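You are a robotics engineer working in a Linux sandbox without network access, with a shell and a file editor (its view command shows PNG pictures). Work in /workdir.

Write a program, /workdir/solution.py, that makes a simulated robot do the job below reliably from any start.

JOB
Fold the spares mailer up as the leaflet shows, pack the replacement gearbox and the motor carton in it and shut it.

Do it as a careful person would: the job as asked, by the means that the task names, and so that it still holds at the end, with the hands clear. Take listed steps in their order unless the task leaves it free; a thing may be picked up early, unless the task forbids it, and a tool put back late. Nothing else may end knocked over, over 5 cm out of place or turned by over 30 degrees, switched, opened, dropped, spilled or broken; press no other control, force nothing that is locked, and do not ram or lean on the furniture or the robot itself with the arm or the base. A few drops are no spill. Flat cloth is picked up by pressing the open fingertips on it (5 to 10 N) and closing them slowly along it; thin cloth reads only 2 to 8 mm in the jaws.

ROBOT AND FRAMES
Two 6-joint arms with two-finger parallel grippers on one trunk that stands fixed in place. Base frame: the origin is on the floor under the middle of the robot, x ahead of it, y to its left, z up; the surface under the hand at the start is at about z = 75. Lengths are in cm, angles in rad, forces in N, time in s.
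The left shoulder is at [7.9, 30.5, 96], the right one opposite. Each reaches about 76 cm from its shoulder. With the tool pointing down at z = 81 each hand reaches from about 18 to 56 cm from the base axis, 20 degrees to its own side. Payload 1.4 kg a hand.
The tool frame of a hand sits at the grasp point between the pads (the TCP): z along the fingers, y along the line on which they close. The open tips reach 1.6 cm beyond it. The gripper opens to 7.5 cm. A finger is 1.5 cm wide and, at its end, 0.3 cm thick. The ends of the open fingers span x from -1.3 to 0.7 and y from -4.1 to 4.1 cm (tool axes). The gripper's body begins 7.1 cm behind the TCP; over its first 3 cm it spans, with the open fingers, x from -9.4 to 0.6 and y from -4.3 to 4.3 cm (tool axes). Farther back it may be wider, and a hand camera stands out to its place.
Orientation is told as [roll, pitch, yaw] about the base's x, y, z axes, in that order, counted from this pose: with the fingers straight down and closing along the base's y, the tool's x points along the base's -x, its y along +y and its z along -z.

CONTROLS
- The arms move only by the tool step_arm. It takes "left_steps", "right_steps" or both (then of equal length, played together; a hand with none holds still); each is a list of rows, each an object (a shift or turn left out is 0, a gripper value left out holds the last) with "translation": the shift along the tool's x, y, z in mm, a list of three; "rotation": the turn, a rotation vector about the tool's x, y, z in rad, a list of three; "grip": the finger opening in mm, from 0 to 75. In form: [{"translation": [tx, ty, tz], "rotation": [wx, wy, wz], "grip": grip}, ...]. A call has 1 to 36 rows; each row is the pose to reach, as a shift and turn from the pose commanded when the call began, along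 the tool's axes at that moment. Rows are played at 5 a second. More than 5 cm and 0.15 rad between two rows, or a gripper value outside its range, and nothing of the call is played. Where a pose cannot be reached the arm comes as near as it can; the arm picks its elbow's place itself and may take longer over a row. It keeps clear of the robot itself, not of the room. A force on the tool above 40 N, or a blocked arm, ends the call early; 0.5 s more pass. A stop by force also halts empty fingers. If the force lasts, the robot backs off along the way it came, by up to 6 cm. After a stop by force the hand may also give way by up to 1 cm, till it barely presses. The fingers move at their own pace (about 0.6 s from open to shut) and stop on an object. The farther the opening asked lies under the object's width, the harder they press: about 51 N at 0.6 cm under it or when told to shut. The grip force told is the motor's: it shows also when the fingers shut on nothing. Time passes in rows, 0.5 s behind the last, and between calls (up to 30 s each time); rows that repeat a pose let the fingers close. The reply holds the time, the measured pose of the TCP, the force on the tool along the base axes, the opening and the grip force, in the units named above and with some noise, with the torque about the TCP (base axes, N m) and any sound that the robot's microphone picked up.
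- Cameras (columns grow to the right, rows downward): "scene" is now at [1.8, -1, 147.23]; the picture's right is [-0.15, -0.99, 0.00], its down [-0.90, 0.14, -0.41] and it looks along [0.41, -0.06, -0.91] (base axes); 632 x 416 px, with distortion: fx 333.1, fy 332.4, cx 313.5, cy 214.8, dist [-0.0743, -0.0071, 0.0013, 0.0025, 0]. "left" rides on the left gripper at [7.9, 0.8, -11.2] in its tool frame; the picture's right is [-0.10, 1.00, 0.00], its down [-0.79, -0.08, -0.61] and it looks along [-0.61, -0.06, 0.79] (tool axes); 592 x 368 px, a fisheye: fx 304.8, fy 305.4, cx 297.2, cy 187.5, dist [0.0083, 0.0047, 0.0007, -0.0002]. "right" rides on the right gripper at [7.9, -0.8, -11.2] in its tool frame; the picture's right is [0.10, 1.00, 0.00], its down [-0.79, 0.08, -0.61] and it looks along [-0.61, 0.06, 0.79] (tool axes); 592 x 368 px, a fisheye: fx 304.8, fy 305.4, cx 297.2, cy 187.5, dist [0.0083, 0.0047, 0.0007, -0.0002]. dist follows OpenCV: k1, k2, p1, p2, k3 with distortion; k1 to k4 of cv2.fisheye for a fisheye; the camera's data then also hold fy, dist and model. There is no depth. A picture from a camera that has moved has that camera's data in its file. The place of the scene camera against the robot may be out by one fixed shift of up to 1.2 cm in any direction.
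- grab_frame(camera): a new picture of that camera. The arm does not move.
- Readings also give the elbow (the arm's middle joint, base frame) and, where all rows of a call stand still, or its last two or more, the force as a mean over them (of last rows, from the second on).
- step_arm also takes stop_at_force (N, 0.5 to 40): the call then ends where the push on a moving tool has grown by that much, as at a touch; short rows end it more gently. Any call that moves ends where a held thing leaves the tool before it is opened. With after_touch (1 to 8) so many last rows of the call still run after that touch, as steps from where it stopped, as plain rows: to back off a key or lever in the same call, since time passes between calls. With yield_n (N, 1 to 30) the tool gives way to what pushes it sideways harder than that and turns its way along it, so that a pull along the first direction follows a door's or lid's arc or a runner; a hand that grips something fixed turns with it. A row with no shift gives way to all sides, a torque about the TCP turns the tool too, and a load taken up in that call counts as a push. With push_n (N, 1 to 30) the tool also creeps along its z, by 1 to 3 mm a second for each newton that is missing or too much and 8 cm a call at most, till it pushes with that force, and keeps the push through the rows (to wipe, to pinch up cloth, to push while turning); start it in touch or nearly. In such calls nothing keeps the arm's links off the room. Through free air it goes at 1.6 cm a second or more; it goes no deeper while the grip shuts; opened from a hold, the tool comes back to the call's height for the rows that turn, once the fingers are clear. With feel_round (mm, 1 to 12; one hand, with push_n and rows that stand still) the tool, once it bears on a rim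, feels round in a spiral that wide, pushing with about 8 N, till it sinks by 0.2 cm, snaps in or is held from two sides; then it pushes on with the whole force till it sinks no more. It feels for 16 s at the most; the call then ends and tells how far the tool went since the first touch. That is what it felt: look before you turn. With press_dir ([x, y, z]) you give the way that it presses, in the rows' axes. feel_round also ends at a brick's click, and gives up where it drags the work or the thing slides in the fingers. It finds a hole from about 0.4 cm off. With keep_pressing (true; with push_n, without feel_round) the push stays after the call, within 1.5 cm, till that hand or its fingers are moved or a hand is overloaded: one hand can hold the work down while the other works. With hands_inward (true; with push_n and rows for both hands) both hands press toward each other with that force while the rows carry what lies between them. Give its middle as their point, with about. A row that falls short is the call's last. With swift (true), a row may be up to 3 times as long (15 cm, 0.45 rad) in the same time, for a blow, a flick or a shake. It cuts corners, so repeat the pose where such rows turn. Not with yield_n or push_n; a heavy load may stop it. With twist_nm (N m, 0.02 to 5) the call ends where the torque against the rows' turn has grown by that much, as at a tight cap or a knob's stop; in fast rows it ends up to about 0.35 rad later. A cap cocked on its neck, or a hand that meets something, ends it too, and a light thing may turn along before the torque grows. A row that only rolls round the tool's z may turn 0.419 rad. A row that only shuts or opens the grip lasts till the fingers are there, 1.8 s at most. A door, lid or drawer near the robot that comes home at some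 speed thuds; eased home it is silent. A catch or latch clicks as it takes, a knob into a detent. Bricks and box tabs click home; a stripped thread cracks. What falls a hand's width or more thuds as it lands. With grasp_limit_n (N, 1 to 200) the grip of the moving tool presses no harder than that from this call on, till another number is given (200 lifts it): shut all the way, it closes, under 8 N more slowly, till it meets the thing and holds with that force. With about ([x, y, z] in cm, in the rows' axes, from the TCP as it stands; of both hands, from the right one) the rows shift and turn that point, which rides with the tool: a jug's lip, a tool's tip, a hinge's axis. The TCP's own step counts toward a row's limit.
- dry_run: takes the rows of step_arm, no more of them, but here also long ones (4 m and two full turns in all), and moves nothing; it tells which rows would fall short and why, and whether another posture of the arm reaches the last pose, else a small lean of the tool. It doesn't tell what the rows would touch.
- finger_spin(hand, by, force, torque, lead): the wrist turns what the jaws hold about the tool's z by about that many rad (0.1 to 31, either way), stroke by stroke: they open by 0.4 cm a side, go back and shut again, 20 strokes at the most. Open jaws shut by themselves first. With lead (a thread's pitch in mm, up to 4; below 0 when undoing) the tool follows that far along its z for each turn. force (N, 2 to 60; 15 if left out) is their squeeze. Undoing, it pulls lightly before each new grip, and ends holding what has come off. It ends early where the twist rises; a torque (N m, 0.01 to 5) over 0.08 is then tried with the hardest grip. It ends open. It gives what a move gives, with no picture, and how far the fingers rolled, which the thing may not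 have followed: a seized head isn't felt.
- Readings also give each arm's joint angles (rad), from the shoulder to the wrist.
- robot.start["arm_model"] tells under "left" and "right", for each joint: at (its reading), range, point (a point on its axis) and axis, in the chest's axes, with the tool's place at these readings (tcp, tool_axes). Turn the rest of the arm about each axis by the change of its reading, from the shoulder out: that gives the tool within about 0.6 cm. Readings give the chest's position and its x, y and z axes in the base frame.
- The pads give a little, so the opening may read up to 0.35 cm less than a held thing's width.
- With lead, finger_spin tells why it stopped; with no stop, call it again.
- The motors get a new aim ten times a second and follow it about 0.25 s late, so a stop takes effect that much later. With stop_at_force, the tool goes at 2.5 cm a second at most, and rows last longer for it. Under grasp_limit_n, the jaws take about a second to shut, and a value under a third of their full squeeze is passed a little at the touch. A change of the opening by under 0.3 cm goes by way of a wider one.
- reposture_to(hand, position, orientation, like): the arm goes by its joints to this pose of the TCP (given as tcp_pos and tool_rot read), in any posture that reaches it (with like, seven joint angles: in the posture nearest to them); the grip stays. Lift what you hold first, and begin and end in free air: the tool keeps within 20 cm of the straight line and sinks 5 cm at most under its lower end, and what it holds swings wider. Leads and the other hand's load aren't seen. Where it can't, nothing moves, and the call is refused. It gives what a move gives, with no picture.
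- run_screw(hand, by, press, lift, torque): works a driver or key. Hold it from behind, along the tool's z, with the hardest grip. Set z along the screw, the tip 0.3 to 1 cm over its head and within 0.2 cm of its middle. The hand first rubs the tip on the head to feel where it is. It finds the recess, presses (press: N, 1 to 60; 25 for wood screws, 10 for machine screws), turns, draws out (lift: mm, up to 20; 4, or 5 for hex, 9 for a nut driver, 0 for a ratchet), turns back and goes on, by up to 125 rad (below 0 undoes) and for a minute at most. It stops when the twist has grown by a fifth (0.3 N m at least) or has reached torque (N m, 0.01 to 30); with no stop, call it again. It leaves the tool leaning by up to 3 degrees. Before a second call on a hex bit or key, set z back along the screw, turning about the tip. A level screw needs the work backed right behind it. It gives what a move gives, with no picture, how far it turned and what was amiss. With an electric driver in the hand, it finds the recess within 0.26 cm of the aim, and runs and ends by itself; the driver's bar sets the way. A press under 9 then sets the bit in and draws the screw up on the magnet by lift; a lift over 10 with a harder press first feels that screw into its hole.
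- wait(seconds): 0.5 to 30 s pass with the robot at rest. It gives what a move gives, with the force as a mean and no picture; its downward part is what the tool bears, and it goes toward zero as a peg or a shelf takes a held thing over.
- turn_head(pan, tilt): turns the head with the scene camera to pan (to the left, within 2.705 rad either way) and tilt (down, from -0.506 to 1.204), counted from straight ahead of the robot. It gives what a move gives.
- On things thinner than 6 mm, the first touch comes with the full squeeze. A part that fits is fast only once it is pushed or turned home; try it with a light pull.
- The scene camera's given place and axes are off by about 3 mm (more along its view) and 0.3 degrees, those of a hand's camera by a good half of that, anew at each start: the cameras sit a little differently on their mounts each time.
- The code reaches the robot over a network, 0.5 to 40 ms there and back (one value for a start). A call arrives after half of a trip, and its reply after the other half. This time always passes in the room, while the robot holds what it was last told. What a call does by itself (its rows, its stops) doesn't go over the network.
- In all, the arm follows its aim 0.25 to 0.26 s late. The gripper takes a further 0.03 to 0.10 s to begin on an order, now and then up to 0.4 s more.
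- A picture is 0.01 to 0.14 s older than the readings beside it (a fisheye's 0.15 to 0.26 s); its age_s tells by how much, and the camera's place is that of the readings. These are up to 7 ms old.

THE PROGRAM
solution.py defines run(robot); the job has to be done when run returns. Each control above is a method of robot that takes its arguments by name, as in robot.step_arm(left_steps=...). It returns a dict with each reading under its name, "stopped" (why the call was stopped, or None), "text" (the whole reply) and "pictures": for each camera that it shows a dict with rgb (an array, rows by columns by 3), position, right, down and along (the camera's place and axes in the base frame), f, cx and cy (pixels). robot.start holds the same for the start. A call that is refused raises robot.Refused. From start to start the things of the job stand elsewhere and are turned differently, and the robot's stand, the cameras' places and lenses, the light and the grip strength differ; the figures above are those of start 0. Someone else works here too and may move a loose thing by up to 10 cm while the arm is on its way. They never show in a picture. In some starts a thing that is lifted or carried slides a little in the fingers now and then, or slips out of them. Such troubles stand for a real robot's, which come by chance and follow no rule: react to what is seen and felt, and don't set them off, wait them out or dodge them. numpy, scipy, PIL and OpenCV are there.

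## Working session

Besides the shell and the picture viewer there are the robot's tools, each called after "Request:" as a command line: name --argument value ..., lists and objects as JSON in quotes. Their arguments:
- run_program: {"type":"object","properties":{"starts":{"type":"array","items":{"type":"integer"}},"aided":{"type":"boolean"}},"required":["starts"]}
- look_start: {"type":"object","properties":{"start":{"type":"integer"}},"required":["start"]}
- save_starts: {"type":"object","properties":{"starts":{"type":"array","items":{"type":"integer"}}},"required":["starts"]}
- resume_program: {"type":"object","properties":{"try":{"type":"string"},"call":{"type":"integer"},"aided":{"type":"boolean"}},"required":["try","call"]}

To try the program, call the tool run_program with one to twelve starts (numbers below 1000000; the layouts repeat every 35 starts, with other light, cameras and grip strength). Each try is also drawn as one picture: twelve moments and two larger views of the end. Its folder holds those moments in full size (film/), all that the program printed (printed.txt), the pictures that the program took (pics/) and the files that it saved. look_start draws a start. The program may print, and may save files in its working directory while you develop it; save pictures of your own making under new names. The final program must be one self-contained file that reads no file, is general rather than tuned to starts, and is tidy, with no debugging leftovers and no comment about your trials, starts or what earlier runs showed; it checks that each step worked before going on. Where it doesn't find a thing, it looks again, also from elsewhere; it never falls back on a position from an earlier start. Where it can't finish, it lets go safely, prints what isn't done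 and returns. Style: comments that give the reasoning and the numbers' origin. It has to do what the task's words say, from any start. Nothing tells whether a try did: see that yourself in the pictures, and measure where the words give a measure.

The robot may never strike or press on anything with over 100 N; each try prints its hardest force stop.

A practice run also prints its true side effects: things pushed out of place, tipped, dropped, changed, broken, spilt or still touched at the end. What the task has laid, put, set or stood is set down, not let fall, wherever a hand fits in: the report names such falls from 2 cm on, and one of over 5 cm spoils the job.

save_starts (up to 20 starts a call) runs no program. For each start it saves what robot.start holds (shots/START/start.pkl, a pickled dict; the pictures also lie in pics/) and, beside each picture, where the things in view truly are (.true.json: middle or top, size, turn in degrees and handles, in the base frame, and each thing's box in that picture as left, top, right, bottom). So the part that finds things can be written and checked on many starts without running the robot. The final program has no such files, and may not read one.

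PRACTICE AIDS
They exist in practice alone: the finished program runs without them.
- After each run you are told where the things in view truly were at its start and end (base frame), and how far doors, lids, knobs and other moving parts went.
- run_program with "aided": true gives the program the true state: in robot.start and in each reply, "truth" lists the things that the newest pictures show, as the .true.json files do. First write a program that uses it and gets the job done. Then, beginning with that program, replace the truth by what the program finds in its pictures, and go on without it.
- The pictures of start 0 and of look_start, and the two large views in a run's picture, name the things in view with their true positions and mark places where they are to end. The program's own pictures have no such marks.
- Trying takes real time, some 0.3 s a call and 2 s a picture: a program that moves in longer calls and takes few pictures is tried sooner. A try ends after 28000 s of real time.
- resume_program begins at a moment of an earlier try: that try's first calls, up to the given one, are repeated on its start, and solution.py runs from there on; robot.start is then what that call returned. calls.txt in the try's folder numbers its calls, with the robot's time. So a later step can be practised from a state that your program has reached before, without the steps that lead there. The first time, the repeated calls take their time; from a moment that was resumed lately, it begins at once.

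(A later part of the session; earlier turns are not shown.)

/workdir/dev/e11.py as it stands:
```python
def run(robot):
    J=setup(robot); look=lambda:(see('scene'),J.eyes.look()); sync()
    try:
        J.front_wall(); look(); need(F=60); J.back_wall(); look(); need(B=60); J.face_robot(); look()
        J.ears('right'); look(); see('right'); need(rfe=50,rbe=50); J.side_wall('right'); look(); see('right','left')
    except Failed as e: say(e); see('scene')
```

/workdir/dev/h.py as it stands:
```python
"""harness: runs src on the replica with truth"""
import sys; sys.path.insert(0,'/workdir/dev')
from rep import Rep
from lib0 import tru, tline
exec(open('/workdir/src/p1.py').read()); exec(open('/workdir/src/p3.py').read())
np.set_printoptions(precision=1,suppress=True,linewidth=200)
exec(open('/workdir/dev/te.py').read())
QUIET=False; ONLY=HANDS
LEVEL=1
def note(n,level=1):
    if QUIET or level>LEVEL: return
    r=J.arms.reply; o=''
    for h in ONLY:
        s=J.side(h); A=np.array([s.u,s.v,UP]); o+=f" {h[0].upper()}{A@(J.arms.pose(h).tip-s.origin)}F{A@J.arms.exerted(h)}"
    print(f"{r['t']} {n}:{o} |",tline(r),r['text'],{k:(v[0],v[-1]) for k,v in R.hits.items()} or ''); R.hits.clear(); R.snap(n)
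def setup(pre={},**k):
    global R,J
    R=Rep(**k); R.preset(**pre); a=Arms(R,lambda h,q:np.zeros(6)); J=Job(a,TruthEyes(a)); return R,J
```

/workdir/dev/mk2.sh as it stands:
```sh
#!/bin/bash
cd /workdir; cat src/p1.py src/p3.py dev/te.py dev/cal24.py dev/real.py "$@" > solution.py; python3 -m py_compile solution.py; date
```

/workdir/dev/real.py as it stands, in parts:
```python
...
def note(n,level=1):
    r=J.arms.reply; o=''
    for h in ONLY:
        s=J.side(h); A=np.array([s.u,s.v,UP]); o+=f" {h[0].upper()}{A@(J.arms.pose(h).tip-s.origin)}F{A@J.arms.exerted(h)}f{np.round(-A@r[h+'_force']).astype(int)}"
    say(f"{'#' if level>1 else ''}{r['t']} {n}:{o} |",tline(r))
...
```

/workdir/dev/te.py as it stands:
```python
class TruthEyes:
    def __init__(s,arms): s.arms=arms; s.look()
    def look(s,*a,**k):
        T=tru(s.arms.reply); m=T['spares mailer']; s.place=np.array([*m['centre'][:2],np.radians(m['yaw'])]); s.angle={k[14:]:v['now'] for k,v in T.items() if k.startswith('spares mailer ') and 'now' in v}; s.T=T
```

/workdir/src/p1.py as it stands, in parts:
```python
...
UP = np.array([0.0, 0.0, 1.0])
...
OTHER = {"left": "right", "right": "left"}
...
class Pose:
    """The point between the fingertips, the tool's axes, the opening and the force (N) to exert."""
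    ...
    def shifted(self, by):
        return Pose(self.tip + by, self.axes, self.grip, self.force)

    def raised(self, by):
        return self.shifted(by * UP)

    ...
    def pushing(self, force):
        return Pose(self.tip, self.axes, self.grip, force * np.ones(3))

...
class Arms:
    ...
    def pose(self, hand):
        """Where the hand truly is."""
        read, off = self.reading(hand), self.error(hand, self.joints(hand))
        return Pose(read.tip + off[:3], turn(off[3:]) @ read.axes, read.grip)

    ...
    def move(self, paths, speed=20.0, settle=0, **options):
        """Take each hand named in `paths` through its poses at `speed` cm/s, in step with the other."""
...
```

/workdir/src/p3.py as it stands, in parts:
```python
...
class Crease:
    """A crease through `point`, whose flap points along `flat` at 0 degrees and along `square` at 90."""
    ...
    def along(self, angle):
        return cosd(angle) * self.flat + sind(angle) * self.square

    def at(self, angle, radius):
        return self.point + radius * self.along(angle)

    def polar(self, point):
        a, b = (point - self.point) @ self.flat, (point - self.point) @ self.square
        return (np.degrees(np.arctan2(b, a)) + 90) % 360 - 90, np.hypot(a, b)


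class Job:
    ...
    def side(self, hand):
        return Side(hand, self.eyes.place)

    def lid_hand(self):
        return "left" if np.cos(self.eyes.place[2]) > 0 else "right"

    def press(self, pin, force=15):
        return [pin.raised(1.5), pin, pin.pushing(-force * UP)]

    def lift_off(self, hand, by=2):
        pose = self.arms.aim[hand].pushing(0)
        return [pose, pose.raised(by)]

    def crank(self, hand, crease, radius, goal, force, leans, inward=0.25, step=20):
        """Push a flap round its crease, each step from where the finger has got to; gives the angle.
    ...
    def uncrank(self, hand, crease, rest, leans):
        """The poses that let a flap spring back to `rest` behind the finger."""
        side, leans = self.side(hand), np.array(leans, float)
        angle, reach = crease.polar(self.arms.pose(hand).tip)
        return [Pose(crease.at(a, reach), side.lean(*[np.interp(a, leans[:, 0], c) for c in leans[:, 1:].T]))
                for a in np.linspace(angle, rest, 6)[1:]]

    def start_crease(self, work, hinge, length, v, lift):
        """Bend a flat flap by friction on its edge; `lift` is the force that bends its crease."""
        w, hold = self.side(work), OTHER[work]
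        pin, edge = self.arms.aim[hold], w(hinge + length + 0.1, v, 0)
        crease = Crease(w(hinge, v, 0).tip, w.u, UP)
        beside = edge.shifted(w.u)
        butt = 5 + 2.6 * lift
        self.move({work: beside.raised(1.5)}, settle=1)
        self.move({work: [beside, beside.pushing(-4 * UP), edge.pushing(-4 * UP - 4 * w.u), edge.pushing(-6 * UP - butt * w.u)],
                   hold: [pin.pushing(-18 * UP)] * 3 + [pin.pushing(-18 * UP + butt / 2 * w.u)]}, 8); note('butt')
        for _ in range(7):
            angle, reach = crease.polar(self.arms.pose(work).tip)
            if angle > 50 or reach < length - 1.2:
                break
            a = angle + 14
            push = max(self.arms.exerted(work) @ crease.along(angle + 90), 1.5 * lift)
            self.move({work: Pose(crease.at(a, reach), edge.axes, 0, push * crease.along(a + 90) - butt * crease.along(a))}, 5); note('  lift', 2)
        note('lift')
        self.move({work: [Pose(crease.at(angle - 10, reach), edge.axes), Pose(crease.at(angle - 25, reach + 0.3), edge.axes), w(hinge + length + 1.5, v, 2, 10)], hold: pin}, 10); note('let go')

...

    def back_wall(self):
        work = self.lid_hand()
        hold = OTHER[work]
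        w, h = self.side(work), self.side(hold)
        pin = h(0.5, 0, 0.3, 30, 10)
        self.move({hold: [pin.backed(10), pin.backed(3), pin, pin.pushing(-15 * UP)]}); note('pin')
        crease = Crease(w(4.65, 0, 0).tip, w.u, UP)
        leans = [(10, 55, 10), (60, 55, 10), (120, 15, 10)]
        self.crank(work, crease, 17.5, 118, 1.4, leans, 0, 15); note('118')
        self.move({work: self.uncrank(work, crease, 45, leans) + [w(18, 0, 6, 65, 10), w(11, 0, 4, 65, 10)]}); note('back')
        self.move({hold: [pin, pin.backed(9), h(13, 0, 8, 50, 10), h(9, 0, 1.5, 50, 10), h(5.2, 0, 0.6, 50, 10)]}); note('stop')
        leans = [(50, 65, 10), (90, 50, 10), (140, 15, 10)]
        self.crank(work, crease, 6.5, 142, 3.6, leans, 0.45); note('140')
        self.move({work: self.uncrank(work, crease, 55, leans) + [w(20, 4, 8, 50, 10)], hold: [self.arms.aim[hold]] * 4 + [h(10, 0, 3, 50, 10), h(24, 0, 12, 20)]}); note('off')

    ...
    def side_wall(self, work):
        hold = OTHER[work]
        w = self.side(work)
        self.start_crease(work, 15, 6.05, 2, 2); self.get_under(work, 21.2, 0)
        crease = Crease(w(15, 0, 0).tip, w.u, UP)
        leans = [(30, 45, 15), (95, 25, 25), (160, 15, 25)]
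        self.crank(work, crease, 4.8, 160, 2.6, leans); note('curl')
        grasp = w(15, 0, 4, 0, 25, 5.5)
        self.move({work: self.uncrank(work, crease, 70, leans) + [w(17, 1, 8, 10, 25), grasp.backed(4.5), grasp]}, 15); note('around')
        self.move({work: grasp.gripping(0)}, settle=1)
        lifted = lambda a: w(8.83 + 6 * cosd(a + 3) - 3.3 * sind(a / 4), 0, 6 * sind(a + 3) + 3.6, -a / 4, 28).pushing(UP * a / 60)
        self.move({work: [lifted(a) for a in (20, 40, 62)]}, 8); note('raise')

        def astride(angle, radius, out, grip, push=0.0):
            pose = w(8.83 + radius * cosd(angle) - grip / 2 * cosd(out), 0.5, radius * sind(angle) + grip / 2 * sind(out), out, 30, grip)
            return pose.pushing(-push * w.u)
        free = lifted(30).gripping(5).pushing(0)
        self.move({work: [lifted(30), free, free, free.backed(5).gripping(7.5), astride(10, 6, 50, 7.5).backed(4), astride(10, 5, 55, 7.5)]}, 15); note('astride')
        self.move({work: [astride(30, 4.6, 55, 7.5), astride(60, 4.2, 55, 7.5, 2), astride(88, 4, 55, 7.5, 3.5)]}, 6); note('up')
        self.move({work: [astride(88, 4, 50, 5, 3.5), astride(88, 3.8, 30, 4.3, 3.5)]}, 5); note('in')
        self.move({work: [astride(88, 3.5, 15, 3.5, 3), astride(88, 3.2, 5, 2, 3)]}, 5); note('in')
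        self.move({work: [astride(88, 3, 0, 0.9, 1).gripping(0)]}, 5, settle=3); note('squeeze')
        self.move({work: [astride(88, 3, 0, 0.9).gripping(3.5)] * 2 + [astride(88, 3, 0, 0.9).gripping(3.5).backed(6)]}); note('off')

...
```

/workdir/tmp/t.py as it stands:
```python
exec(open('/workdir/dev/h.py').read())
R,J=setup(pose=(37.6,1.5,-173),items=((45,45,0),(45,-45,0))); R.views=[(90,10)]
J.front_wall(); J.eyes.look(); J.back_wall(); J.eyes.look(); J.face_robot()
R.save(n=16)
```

```bash
cd /workdir && tail -25 runs/023_start24/solution.py; ls runs/026_start24/film; cat runs/026_start24/calls.txt | tail -4
```

```text
    for h in hands or HANDS:
        p=A.reading(h); A.reply=A.robot.reposture_to(hand=h,position=A.reply[h+'_tcp_pos'],orientation=A.reply[h+'_tool_rot']); A.sent[h]=p; A.aim[h]=A.pose(h)
def run(robot):
    global ONLY
    J=setup(robot); sync()
    hold,work='right','left'; h,w=J.side(hold),J.side(work); pin=h(2,2.5,.3,45,10); ONLY=[work]
    J.move({hold:[h(5,2.5,8,40,10)]+J.press(pin,22),work:w(13,2.5,6,-3,10)}); see('scene')
    def catch(name,hinge,L,v,o0,k,butt,grip):
        say(hinge,o0,k,butt,grip); pin=J.arms.aim[hold]
        Q=lambda a,r=L+.2:w(hinge+r*cosd(a)-grip/2*cosd(o0+k*a),v,r*sind(a)+grip/2*sind(o0+k*a),o0+k*a,0,grip)
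        J.move({work:Q(0,L+1.2).raised(1.5),hold:pin.pushing(-22*UP)},settle=1); J.move({work:[Q(0,L+1.2),Q(0,L+1.2).pushing(-4*UP)]},8)
        J.move({work:[Q(0).pushing(-4*UP-4*w.u),Q(0).pushing(-6*UP-butt*w.u)],hold:[pin.pushing(-22*UP),pin.pushing(-22*UP-butt/2*h.u)]},8); note('butt')
        P=lambda a:Q(a).pushing(4*(cosd(a)*UP-sind(a)*w.u)-butt*(cosd(a)*w.u+sind(a)*UP))
        for a in (12,18,24,32,42,55):
            J.move({work:P(a)},6); note(a)
            if _T['spares mailer '+name]['now']<a/3: break
        J.move({work:[Q(a-20),Q(a-20,L+2).raised(2)],hold:pin.pushing(-22*UP)}); note('off')
        return _T['spares mailer '+name]['now']>10
    for o0,k,butt,grip in ((0,0,11,0),(3,0,11,3),(0,0,16,0),(3,0,16,3)):
        if catch('front wall',4.65,5.85,2.5,o0,k,butt,grip): break
    else: return
    J.get_under(work,10.5,2.5); a0=5
    for a in (30,60,90,110,130,150):
        J.move({work:arc(w,4.65,2.5,4.7,[(a0,45,1,4),(a,45-a/10,1,4)],10)},6,settle=1); note(a); a0=a
    J.move({work:arc(w,4.65,2.5,4.7,[(140,30,0,3),(50,45,0,0)],10)+[w(14,0,8,45)]}); note('off'); see('scene')
00_18s.png
01_18s.png
02_24s.png
03_24s.png
04_24s.png
05_29s.png
06_29s.png
07_31s.png
08_31s.png
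09_31s.png
10_32s.png
11_32s.png
14 29.5 s step_arm
15 30.2 s step_arm
16 31.5 s step_arm
17 31.5 s grab_frame
```

View /workdir/runs/026_start24/film.png

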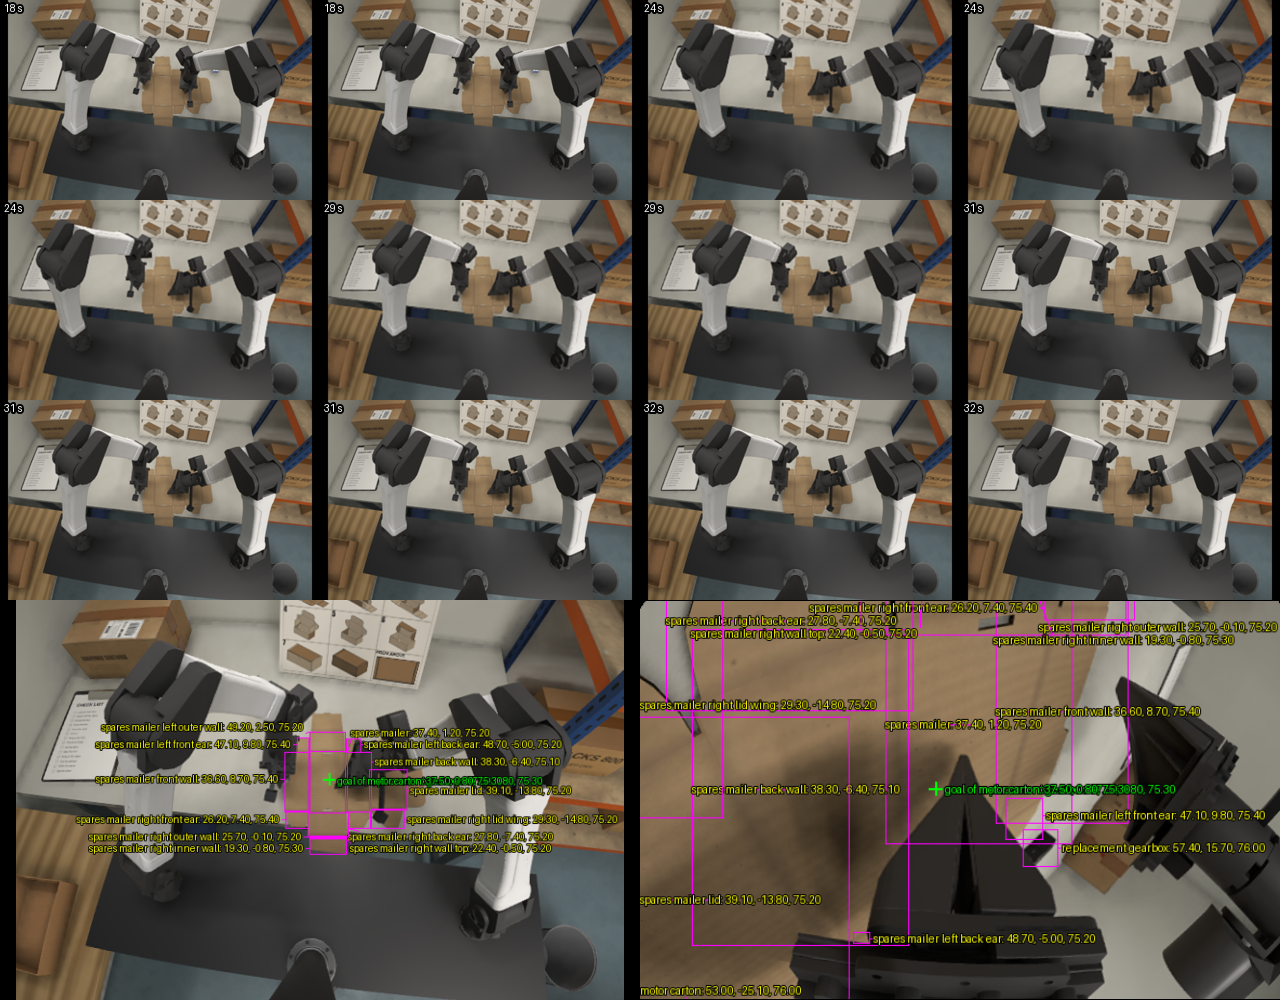

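```bash
cd /workdir && python3 - <<'E'
s=open('src/p3.py').read()
a=s.index("    def start_crease"); b=s.index("    def back_wall")
s=s[:a]+'''    def start_crease(self, work, hinge, length, v, lift, goal):
        """Bend a flat flap by friction on its edge; `lift` is the force that bends its crease."""
        w, hold = self.side(work), OTHER[work]
        pin, edge = self.arms.aim[hold], w(hinge + length + 0.1, v, 0)
        crease = Crease(w(hinge, v, 0).tip, w.u, UP)
        beside = edge.shifted(w.u)
        butt = 6.5
        self.move({work: beside.raised(1.5)}, settle=1)
        self.move({work: [beside, beside.pushing(-4 * UP), edge.pushing(-4 * UP - 3 * w.u), edge.pushing(-4 * UP - (butt + 1) * w.u)],
                   hold: [pin] * 3 + [pin.pushing(pin.force + butt / 2 * w.u)]}, 8); note('butt')
        for _ in range(7):
            angle, reach = crease.polar(self.arms.pose(work).tip)
            if angle > goal - 3 or reach < length - 1.8:
                break
            a = min(angle + 14, goal)
            self.move({work: Pose(crease.at(a, reach), edge.axes, 0, lift * crease.along(a + 90) - butt * crease.along(a))}, 6); note('  lift', 2)
        note('lift')
        self.move({work: [Pose(crease.at(angle - 12, reach), edge.axes, 0, -3 * w.u), Pose(crease.at(angle - 20, reach + 0.3), edge.axes), w(hinge + length + 1.5, v, 3, 10)], hold: pin}, 10); note('let go')

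    def get_under(self, work, edge, v, back=10):
        w = self.side(work)
        self.move({work: [w(edge + 1.5, v, 1.5, 45, back), w(edge + 1, v, 0.5, 45, back), w(edge - 1.3, v, 0.5, 45, back)]}, 10); note('under')

    def front_wall(self):
        hold = self.lid_hand()
        work = OTHER[hold]
        w, h = self.side(work), self.side(hold)
        self.move({work: [w(2, 0, 8, 15, 10)] + self.press(w(0, 0, 0.3, 15, 10)), hold: h(27, 0, 6)})
        self.start_crease(hold, 4.65, 20.2, 0, 1.2, 42)
        self.move({work: self.lift_off(work) + [w(13, 2.5, 3, 45, 10)], hold: [h(26, 0, 10, 10, 10), h(22, 0, 10, 20, 10), h(13, 2.5, 6, 30, 10)]})
        self.move({hold: self.press(h(12, 2.5, 0.4, 30, 10), 4)}); note('tilt')
        self.get_under(work, 10.5, 2.5)
        self.move({hold: self.lift_off(hold, 5) + [h(3, 2.5, 4, 45, 10)] + self.press(h(2, 2.5, 0.3, 45, 10))}); note('pin')
        crease = Crease(w(4.65, 2.5, 0).tip, w.u, UP)
        leans = [(30, 45, 10), (140, 32, 10)]
        self.crank(work, crease, 4.5, 140, 5.2, leans); note('140')
        self.move({work: self.uncrank(work, crease, 55, leans) + [w(11, 2.5, 9, 30, 10)]})
        self.move({hold: self.lift_off(hold) + [h(12, 2.5, 8, 45, 10), h(27, 0, 10, 55, 10), h(28, 0, 1.5, 55, 10), h(22, 0, 1.2, 55, 10)]}); note('under')

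'''+s[b:]
s=s.replace("self.start_crease(work, 15, 6.05, 2, 2)","self.start_crease(work, 15, 6.05, 2, 2.5, 55)")
open('src/p3.py','w').write(s)
E
time python3 tmp/t.py
```

```text
6.9 butt: L[0.2 0.1 0.4]F[ -3.8  -0.3 -16.1] R[25.  -0.1  0. ]F[-7.6  0.  -4. ] | M[37.59, 1.5, 75.13] -172.9 tilt0   
10.7 lift: L[0.1 0.1 0.4]F[ -3.5  -0.3 -15.8] R[19.3  0.2 12.6]F[-4.  -0.3 -0.6] | M[37.55, 1.35, 75.12] -173.6 tilt0 B=10 LID=42 T=7 ro=0  
12.7 let go: L[0.  0.1 0.4]F[ -0.3  -0.3 -15.8] R[26.5  0.   3.2]F[-0.6 -0.2 -1.1] | M[37.55, 1.35, 75.12] -173.5 tilt0 LID=16 T=1  
16.5 tilt: L[13.   2.5  2.9]F[ 0.2 -0.1  0.9] R[12.3  2.3  0.4]F[-1.1 -0.2 -5.1] | M[37.61, 0.96, 77.88] -173.6 tilt15 LID=15 T=1  
17.9 under: L[9.3 2.7 0.6]F[-2.4 -0.6 -2.4] R[12.2  2.4  0.4]F[-1.1 -0.2 -5. ] | M[37.6, 1.01, 77.71] -173.6 tilt14 LID=14 T=1  
20.9 pin: L[9.6 2.7 0.2]F[-1.6 -0.1 -0.4] R[2.1 2.4 0.5]F[ -1.6  -0.3 -16.4] | M[37.6, 1.42, 75.31] -173.7 tilt2 F=10 B=2 LID=17 T=1  
29.7 140: L[2.  3.1 2.9]F[-5.4 -0.6 -7.6] R[2.1 2.4 0.4]F[ -1.3  -0.3 -16.2] | M[37.27, 1.31, 75.12] -173.2 tilt0 F=136 LID=17 T=1 lo=1  
35.1 under: L[10.7  2.6  9. ]F[1.6 0.  1.2] R[22.1  0.2  1. ]F[-0.3 -0.7  0.2] | M[37.25, 1.36, 75.13] -173.1 tilt0 F=75 LID=17 T=1  
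38.1 pin: L[0.8 0.3 0.4]F[ -1.5  -0.4 -17.3] R[22.  -0.3  1. ]F[-0.2 -0.6  0.3] | M[37.25, 1.35, 75.13] -172.8 tilt0 F=71 LID=17 T=1  
44.5 118: L[0.6 0.2 0.4]F[ -0.9  -0.3 -16.3] R[-4.  -0.1 16.3]F[-0.4 -0.1 -1.5] | M[37.3, 1.15, 75.12] -172.9 tilt0 F=71 B=90 LID=41 T=4  
47.7 back: L[0.6 0.2 0.4]F[ -0.8  -0.3 -16.2] R[11.  -0.   4.3]F[-1.  -0.8 -0.7] | M[37.31, 1.12, 75.12] -172.8 tilt0 F=71 B=45 LID=19 T=1  
50.7 stop: L[5.3 0.2 0.7]F[-2.3 -0.6 -1.9] R[11.  -0.1  4.3]F[-0.8 -0.6 -0.7] | M[37.32, 1.1, 75.13] -172.9 tilt0 F=71 B=45 LID=19 T=1  
56.7 140: L[5.5 0.2 0.5]F[-1.9 -0.3 -1. ] R[-0.9 -0.   4.9]F[-3.7 -0.6 -9.1] | M[37.46, 1.69, 75.13] -172.1 tilt0 F=72 B=138 LID=9 T=-5  
59.9 off: L[23.7 -0.  11.9]F[1.3 0.1 1.5] R[19.7  4.   7.9]F[2.1 0.7 1.1] | M[37.46, 1.71, 75.13] -172.1 tilt0 F=72 B=75 LID=19 T=-1  
64.9 pinch: L[23.4 -0.1 11.9]F[1.2 0.  1.4] R[-5.2  2.5  4.1]F[-0.8 -0.1 -1.4] | M[37.48, 1.84, 75.16] -172.3 tilt0 F=83 B=74 LID=19 T=-1  
68.1 turned: L[23.4 -0.1 11.9]F[1.2 0.  1.4] R[3.9 1.1 4.1]F[-0.2  0.7 -0.6] | M[42.05, 0.23, 75.18] -90.5 tilt1 F=82 B=73 LID=18 T=-1  
real	0m11.520s
user	0m11.561s
sys	0m0.056s
```

```bash
cd /workdir && sed -i 's/20.2, 0, 1.2, 42)/20.2, 0, 1.2, 38)/' src/p3.py && sed -i "s/f{np.round(-A@r\[h+'_force'\]).astype(int)}//" dev/real.py && dev/mk2.sh dev/e11.py
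```

```text
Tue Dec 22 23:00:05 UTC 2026
```

Request:
resume_program --try "024_start24" --call 8 --aided true

```text
start 24: the program ran to its end; ended at 164 s after 105 calls; force stops 0; side effects: spares box is still touched; spares box right roll is still touched; spares box right inner is still touched; picture: runs/027_start24/film.png
truly, at the start (base frame, cm): spares mailer middle [37.6, -1.3, 75.1], turned -107.0 degrees; replacement gearbox middle [55.8, 15.9, 76.0], turned 77.0 degrees; spares mailer inside top [38.0, -1.4, 75.3], turned -107.0 degrees; motor carton middle [53.0, -25.1, 76.0], turned 6.0 degrees; spares mailer right inner wall middle [32.2, -18.7, 75.1], turned to -0.0 degrees (shut 90.0, open 0.0); spares mailer left inner wall middle [43.0, 16.2, 75.1], turned to -0.0 degrees (shut 90.0, open 0.0); clipboard middle [45.5, 71.0, 75.9], turned -84.0 degrees; spares mailer left front ear middle [33.6, 11.0, 75.1], turned to -0.0 degrees (shut 90.0, open 0.0); spares mailer right wall top middle [33.2, -15.7, 75.1], turned to -0.0 degrees (shut 90.0, open 0.0); spares mailer left wall top middle [42.1, 13.1, 75.1], turned to -0.0 degrees (shut 90.0, open 0.0); packing box middle [-7.0, 63.0, 79.0], turned 3.0 degrees; spares mailer left outer wall middle [41.1, 10.0, 75.1], turned to -0.0 degrees (shut 90.0, open 0.0); spares mailer right outer wall middle [34.1, -12.6, 75.1], turned to -0.0 degrees (shut 90.0, open 0.0); packing box lid middle [-7.5, 72.0, 89.0], turned to 105.0 degrees (shut 0.0, open 120.0); spares mailer right back ear middle [41.6, -13.5, 75.1], turned to 0.0 degrees (shut 90.0, open 0.0)
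truly, at the end (base frame, cm): spares mailer middle [40.6, -0.3, 77.0], turned -95.0 degrees; replacement gearbox middle [56.4, 24.0, 76.0], turned 64.0 degrees; spares mailer inside top [41.0, -0.3, 77.2], turned -95.0 degrees; motor carton middle [53.0, -25.1, 76.0], turned 6.0 degrees; spares mailer right inner wall middle [39.8, -8.1, 84.1], turned to 118.5 degrees (shut 90.0, open 0.0); spares mailer right outer wall middle [39.7, -9.9, 81.2], turned to 63.9 degrees (shut 90.0, open 0.0); spares mailer right wall top middle [39.6, -10.8, 84.4], turned to -0.0 degrees (shut 90.0, open 0.0); spares mailer right front ear middle [35.2, -8.3, 81.8], turned to 72.6 degrees (shut 90.0, open 0.0); spares mailer right back ear middle [44.1, -9.1, 81.8], turned to 74.0 degrees (shut 90.0, open 0.0); spares mailer left outer wall middle [41.6, 11.4, 75.4], turned to 3.3 degrees (shut 90.0, open 0.0); spares mailer left front ear middle [35.3, 11.0, 77.7], turned to -0.8 degrees (shut 90.0, open 0.0); spares mailer front wall middle [34.4, 0.6, 79.4], turned to 56.8 degrees (shut 90.0, open 0.0); spares mailer left back ear middle [47.5, 9.9, 77.9], turned to -0.9 degrees (shut 90.0, open 0.0); spares mailer back wall middle [46.7, -0.4, 79.6], turned to 60.5 degrees (shut 90.0, open 0.0); spares mailer left wall top middle [41.9, 14.6, 75.1], turned to 6.3 degrees (shut 90.0, open 0.0); spares mailer right lid wing middle [48.5, -9.3, 87.9], turned to 0.3 degrees (shut 90.0, open 0.0)
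truly, parts that move: spares mailer right inner wall turns from 90 (shut) to 0 (open) degrees: -0 at the start, -0 to 154.3 on the way, 118.5 at the end; spares mailer left inner wall turns from 90 (shut) to 0 (open) degrees: -0 at the start, -0 to 0.1 on the way, 0 at the end; spares mailer left front ear turns from 90 (shut) to 0 (open) degrees: -0 at the start, -3.5 to 0.1 on the way, -0.8 at the end; spares mailer right wall top turns from 90 (shut) to 0 (open) degrees: -0 at the start, -6.1 to 18.7 on the way, -0 at the end; spares mailer left wall top turns from 90 (shut) to 0 (open) degrees: -0 at the start, -0 to 6.3 on the way, 6.3 at the end; spares mailer left outer wall turns from 90 (shut) to 0 (open) degrees: -0 at the start, -0.1 to 3.3 on the way, 3.3 at the end; spares mailer right outer wall turns from 90 (shut) to 0 (open) degrees: -0 at the start, -0.1 to 71.6 on the way, 63.9 at the end; packing box lid turns from 0 (shut) to 120 (open) degrees: 105 at the start, 105 to 105 on the way, 105 at the end
```

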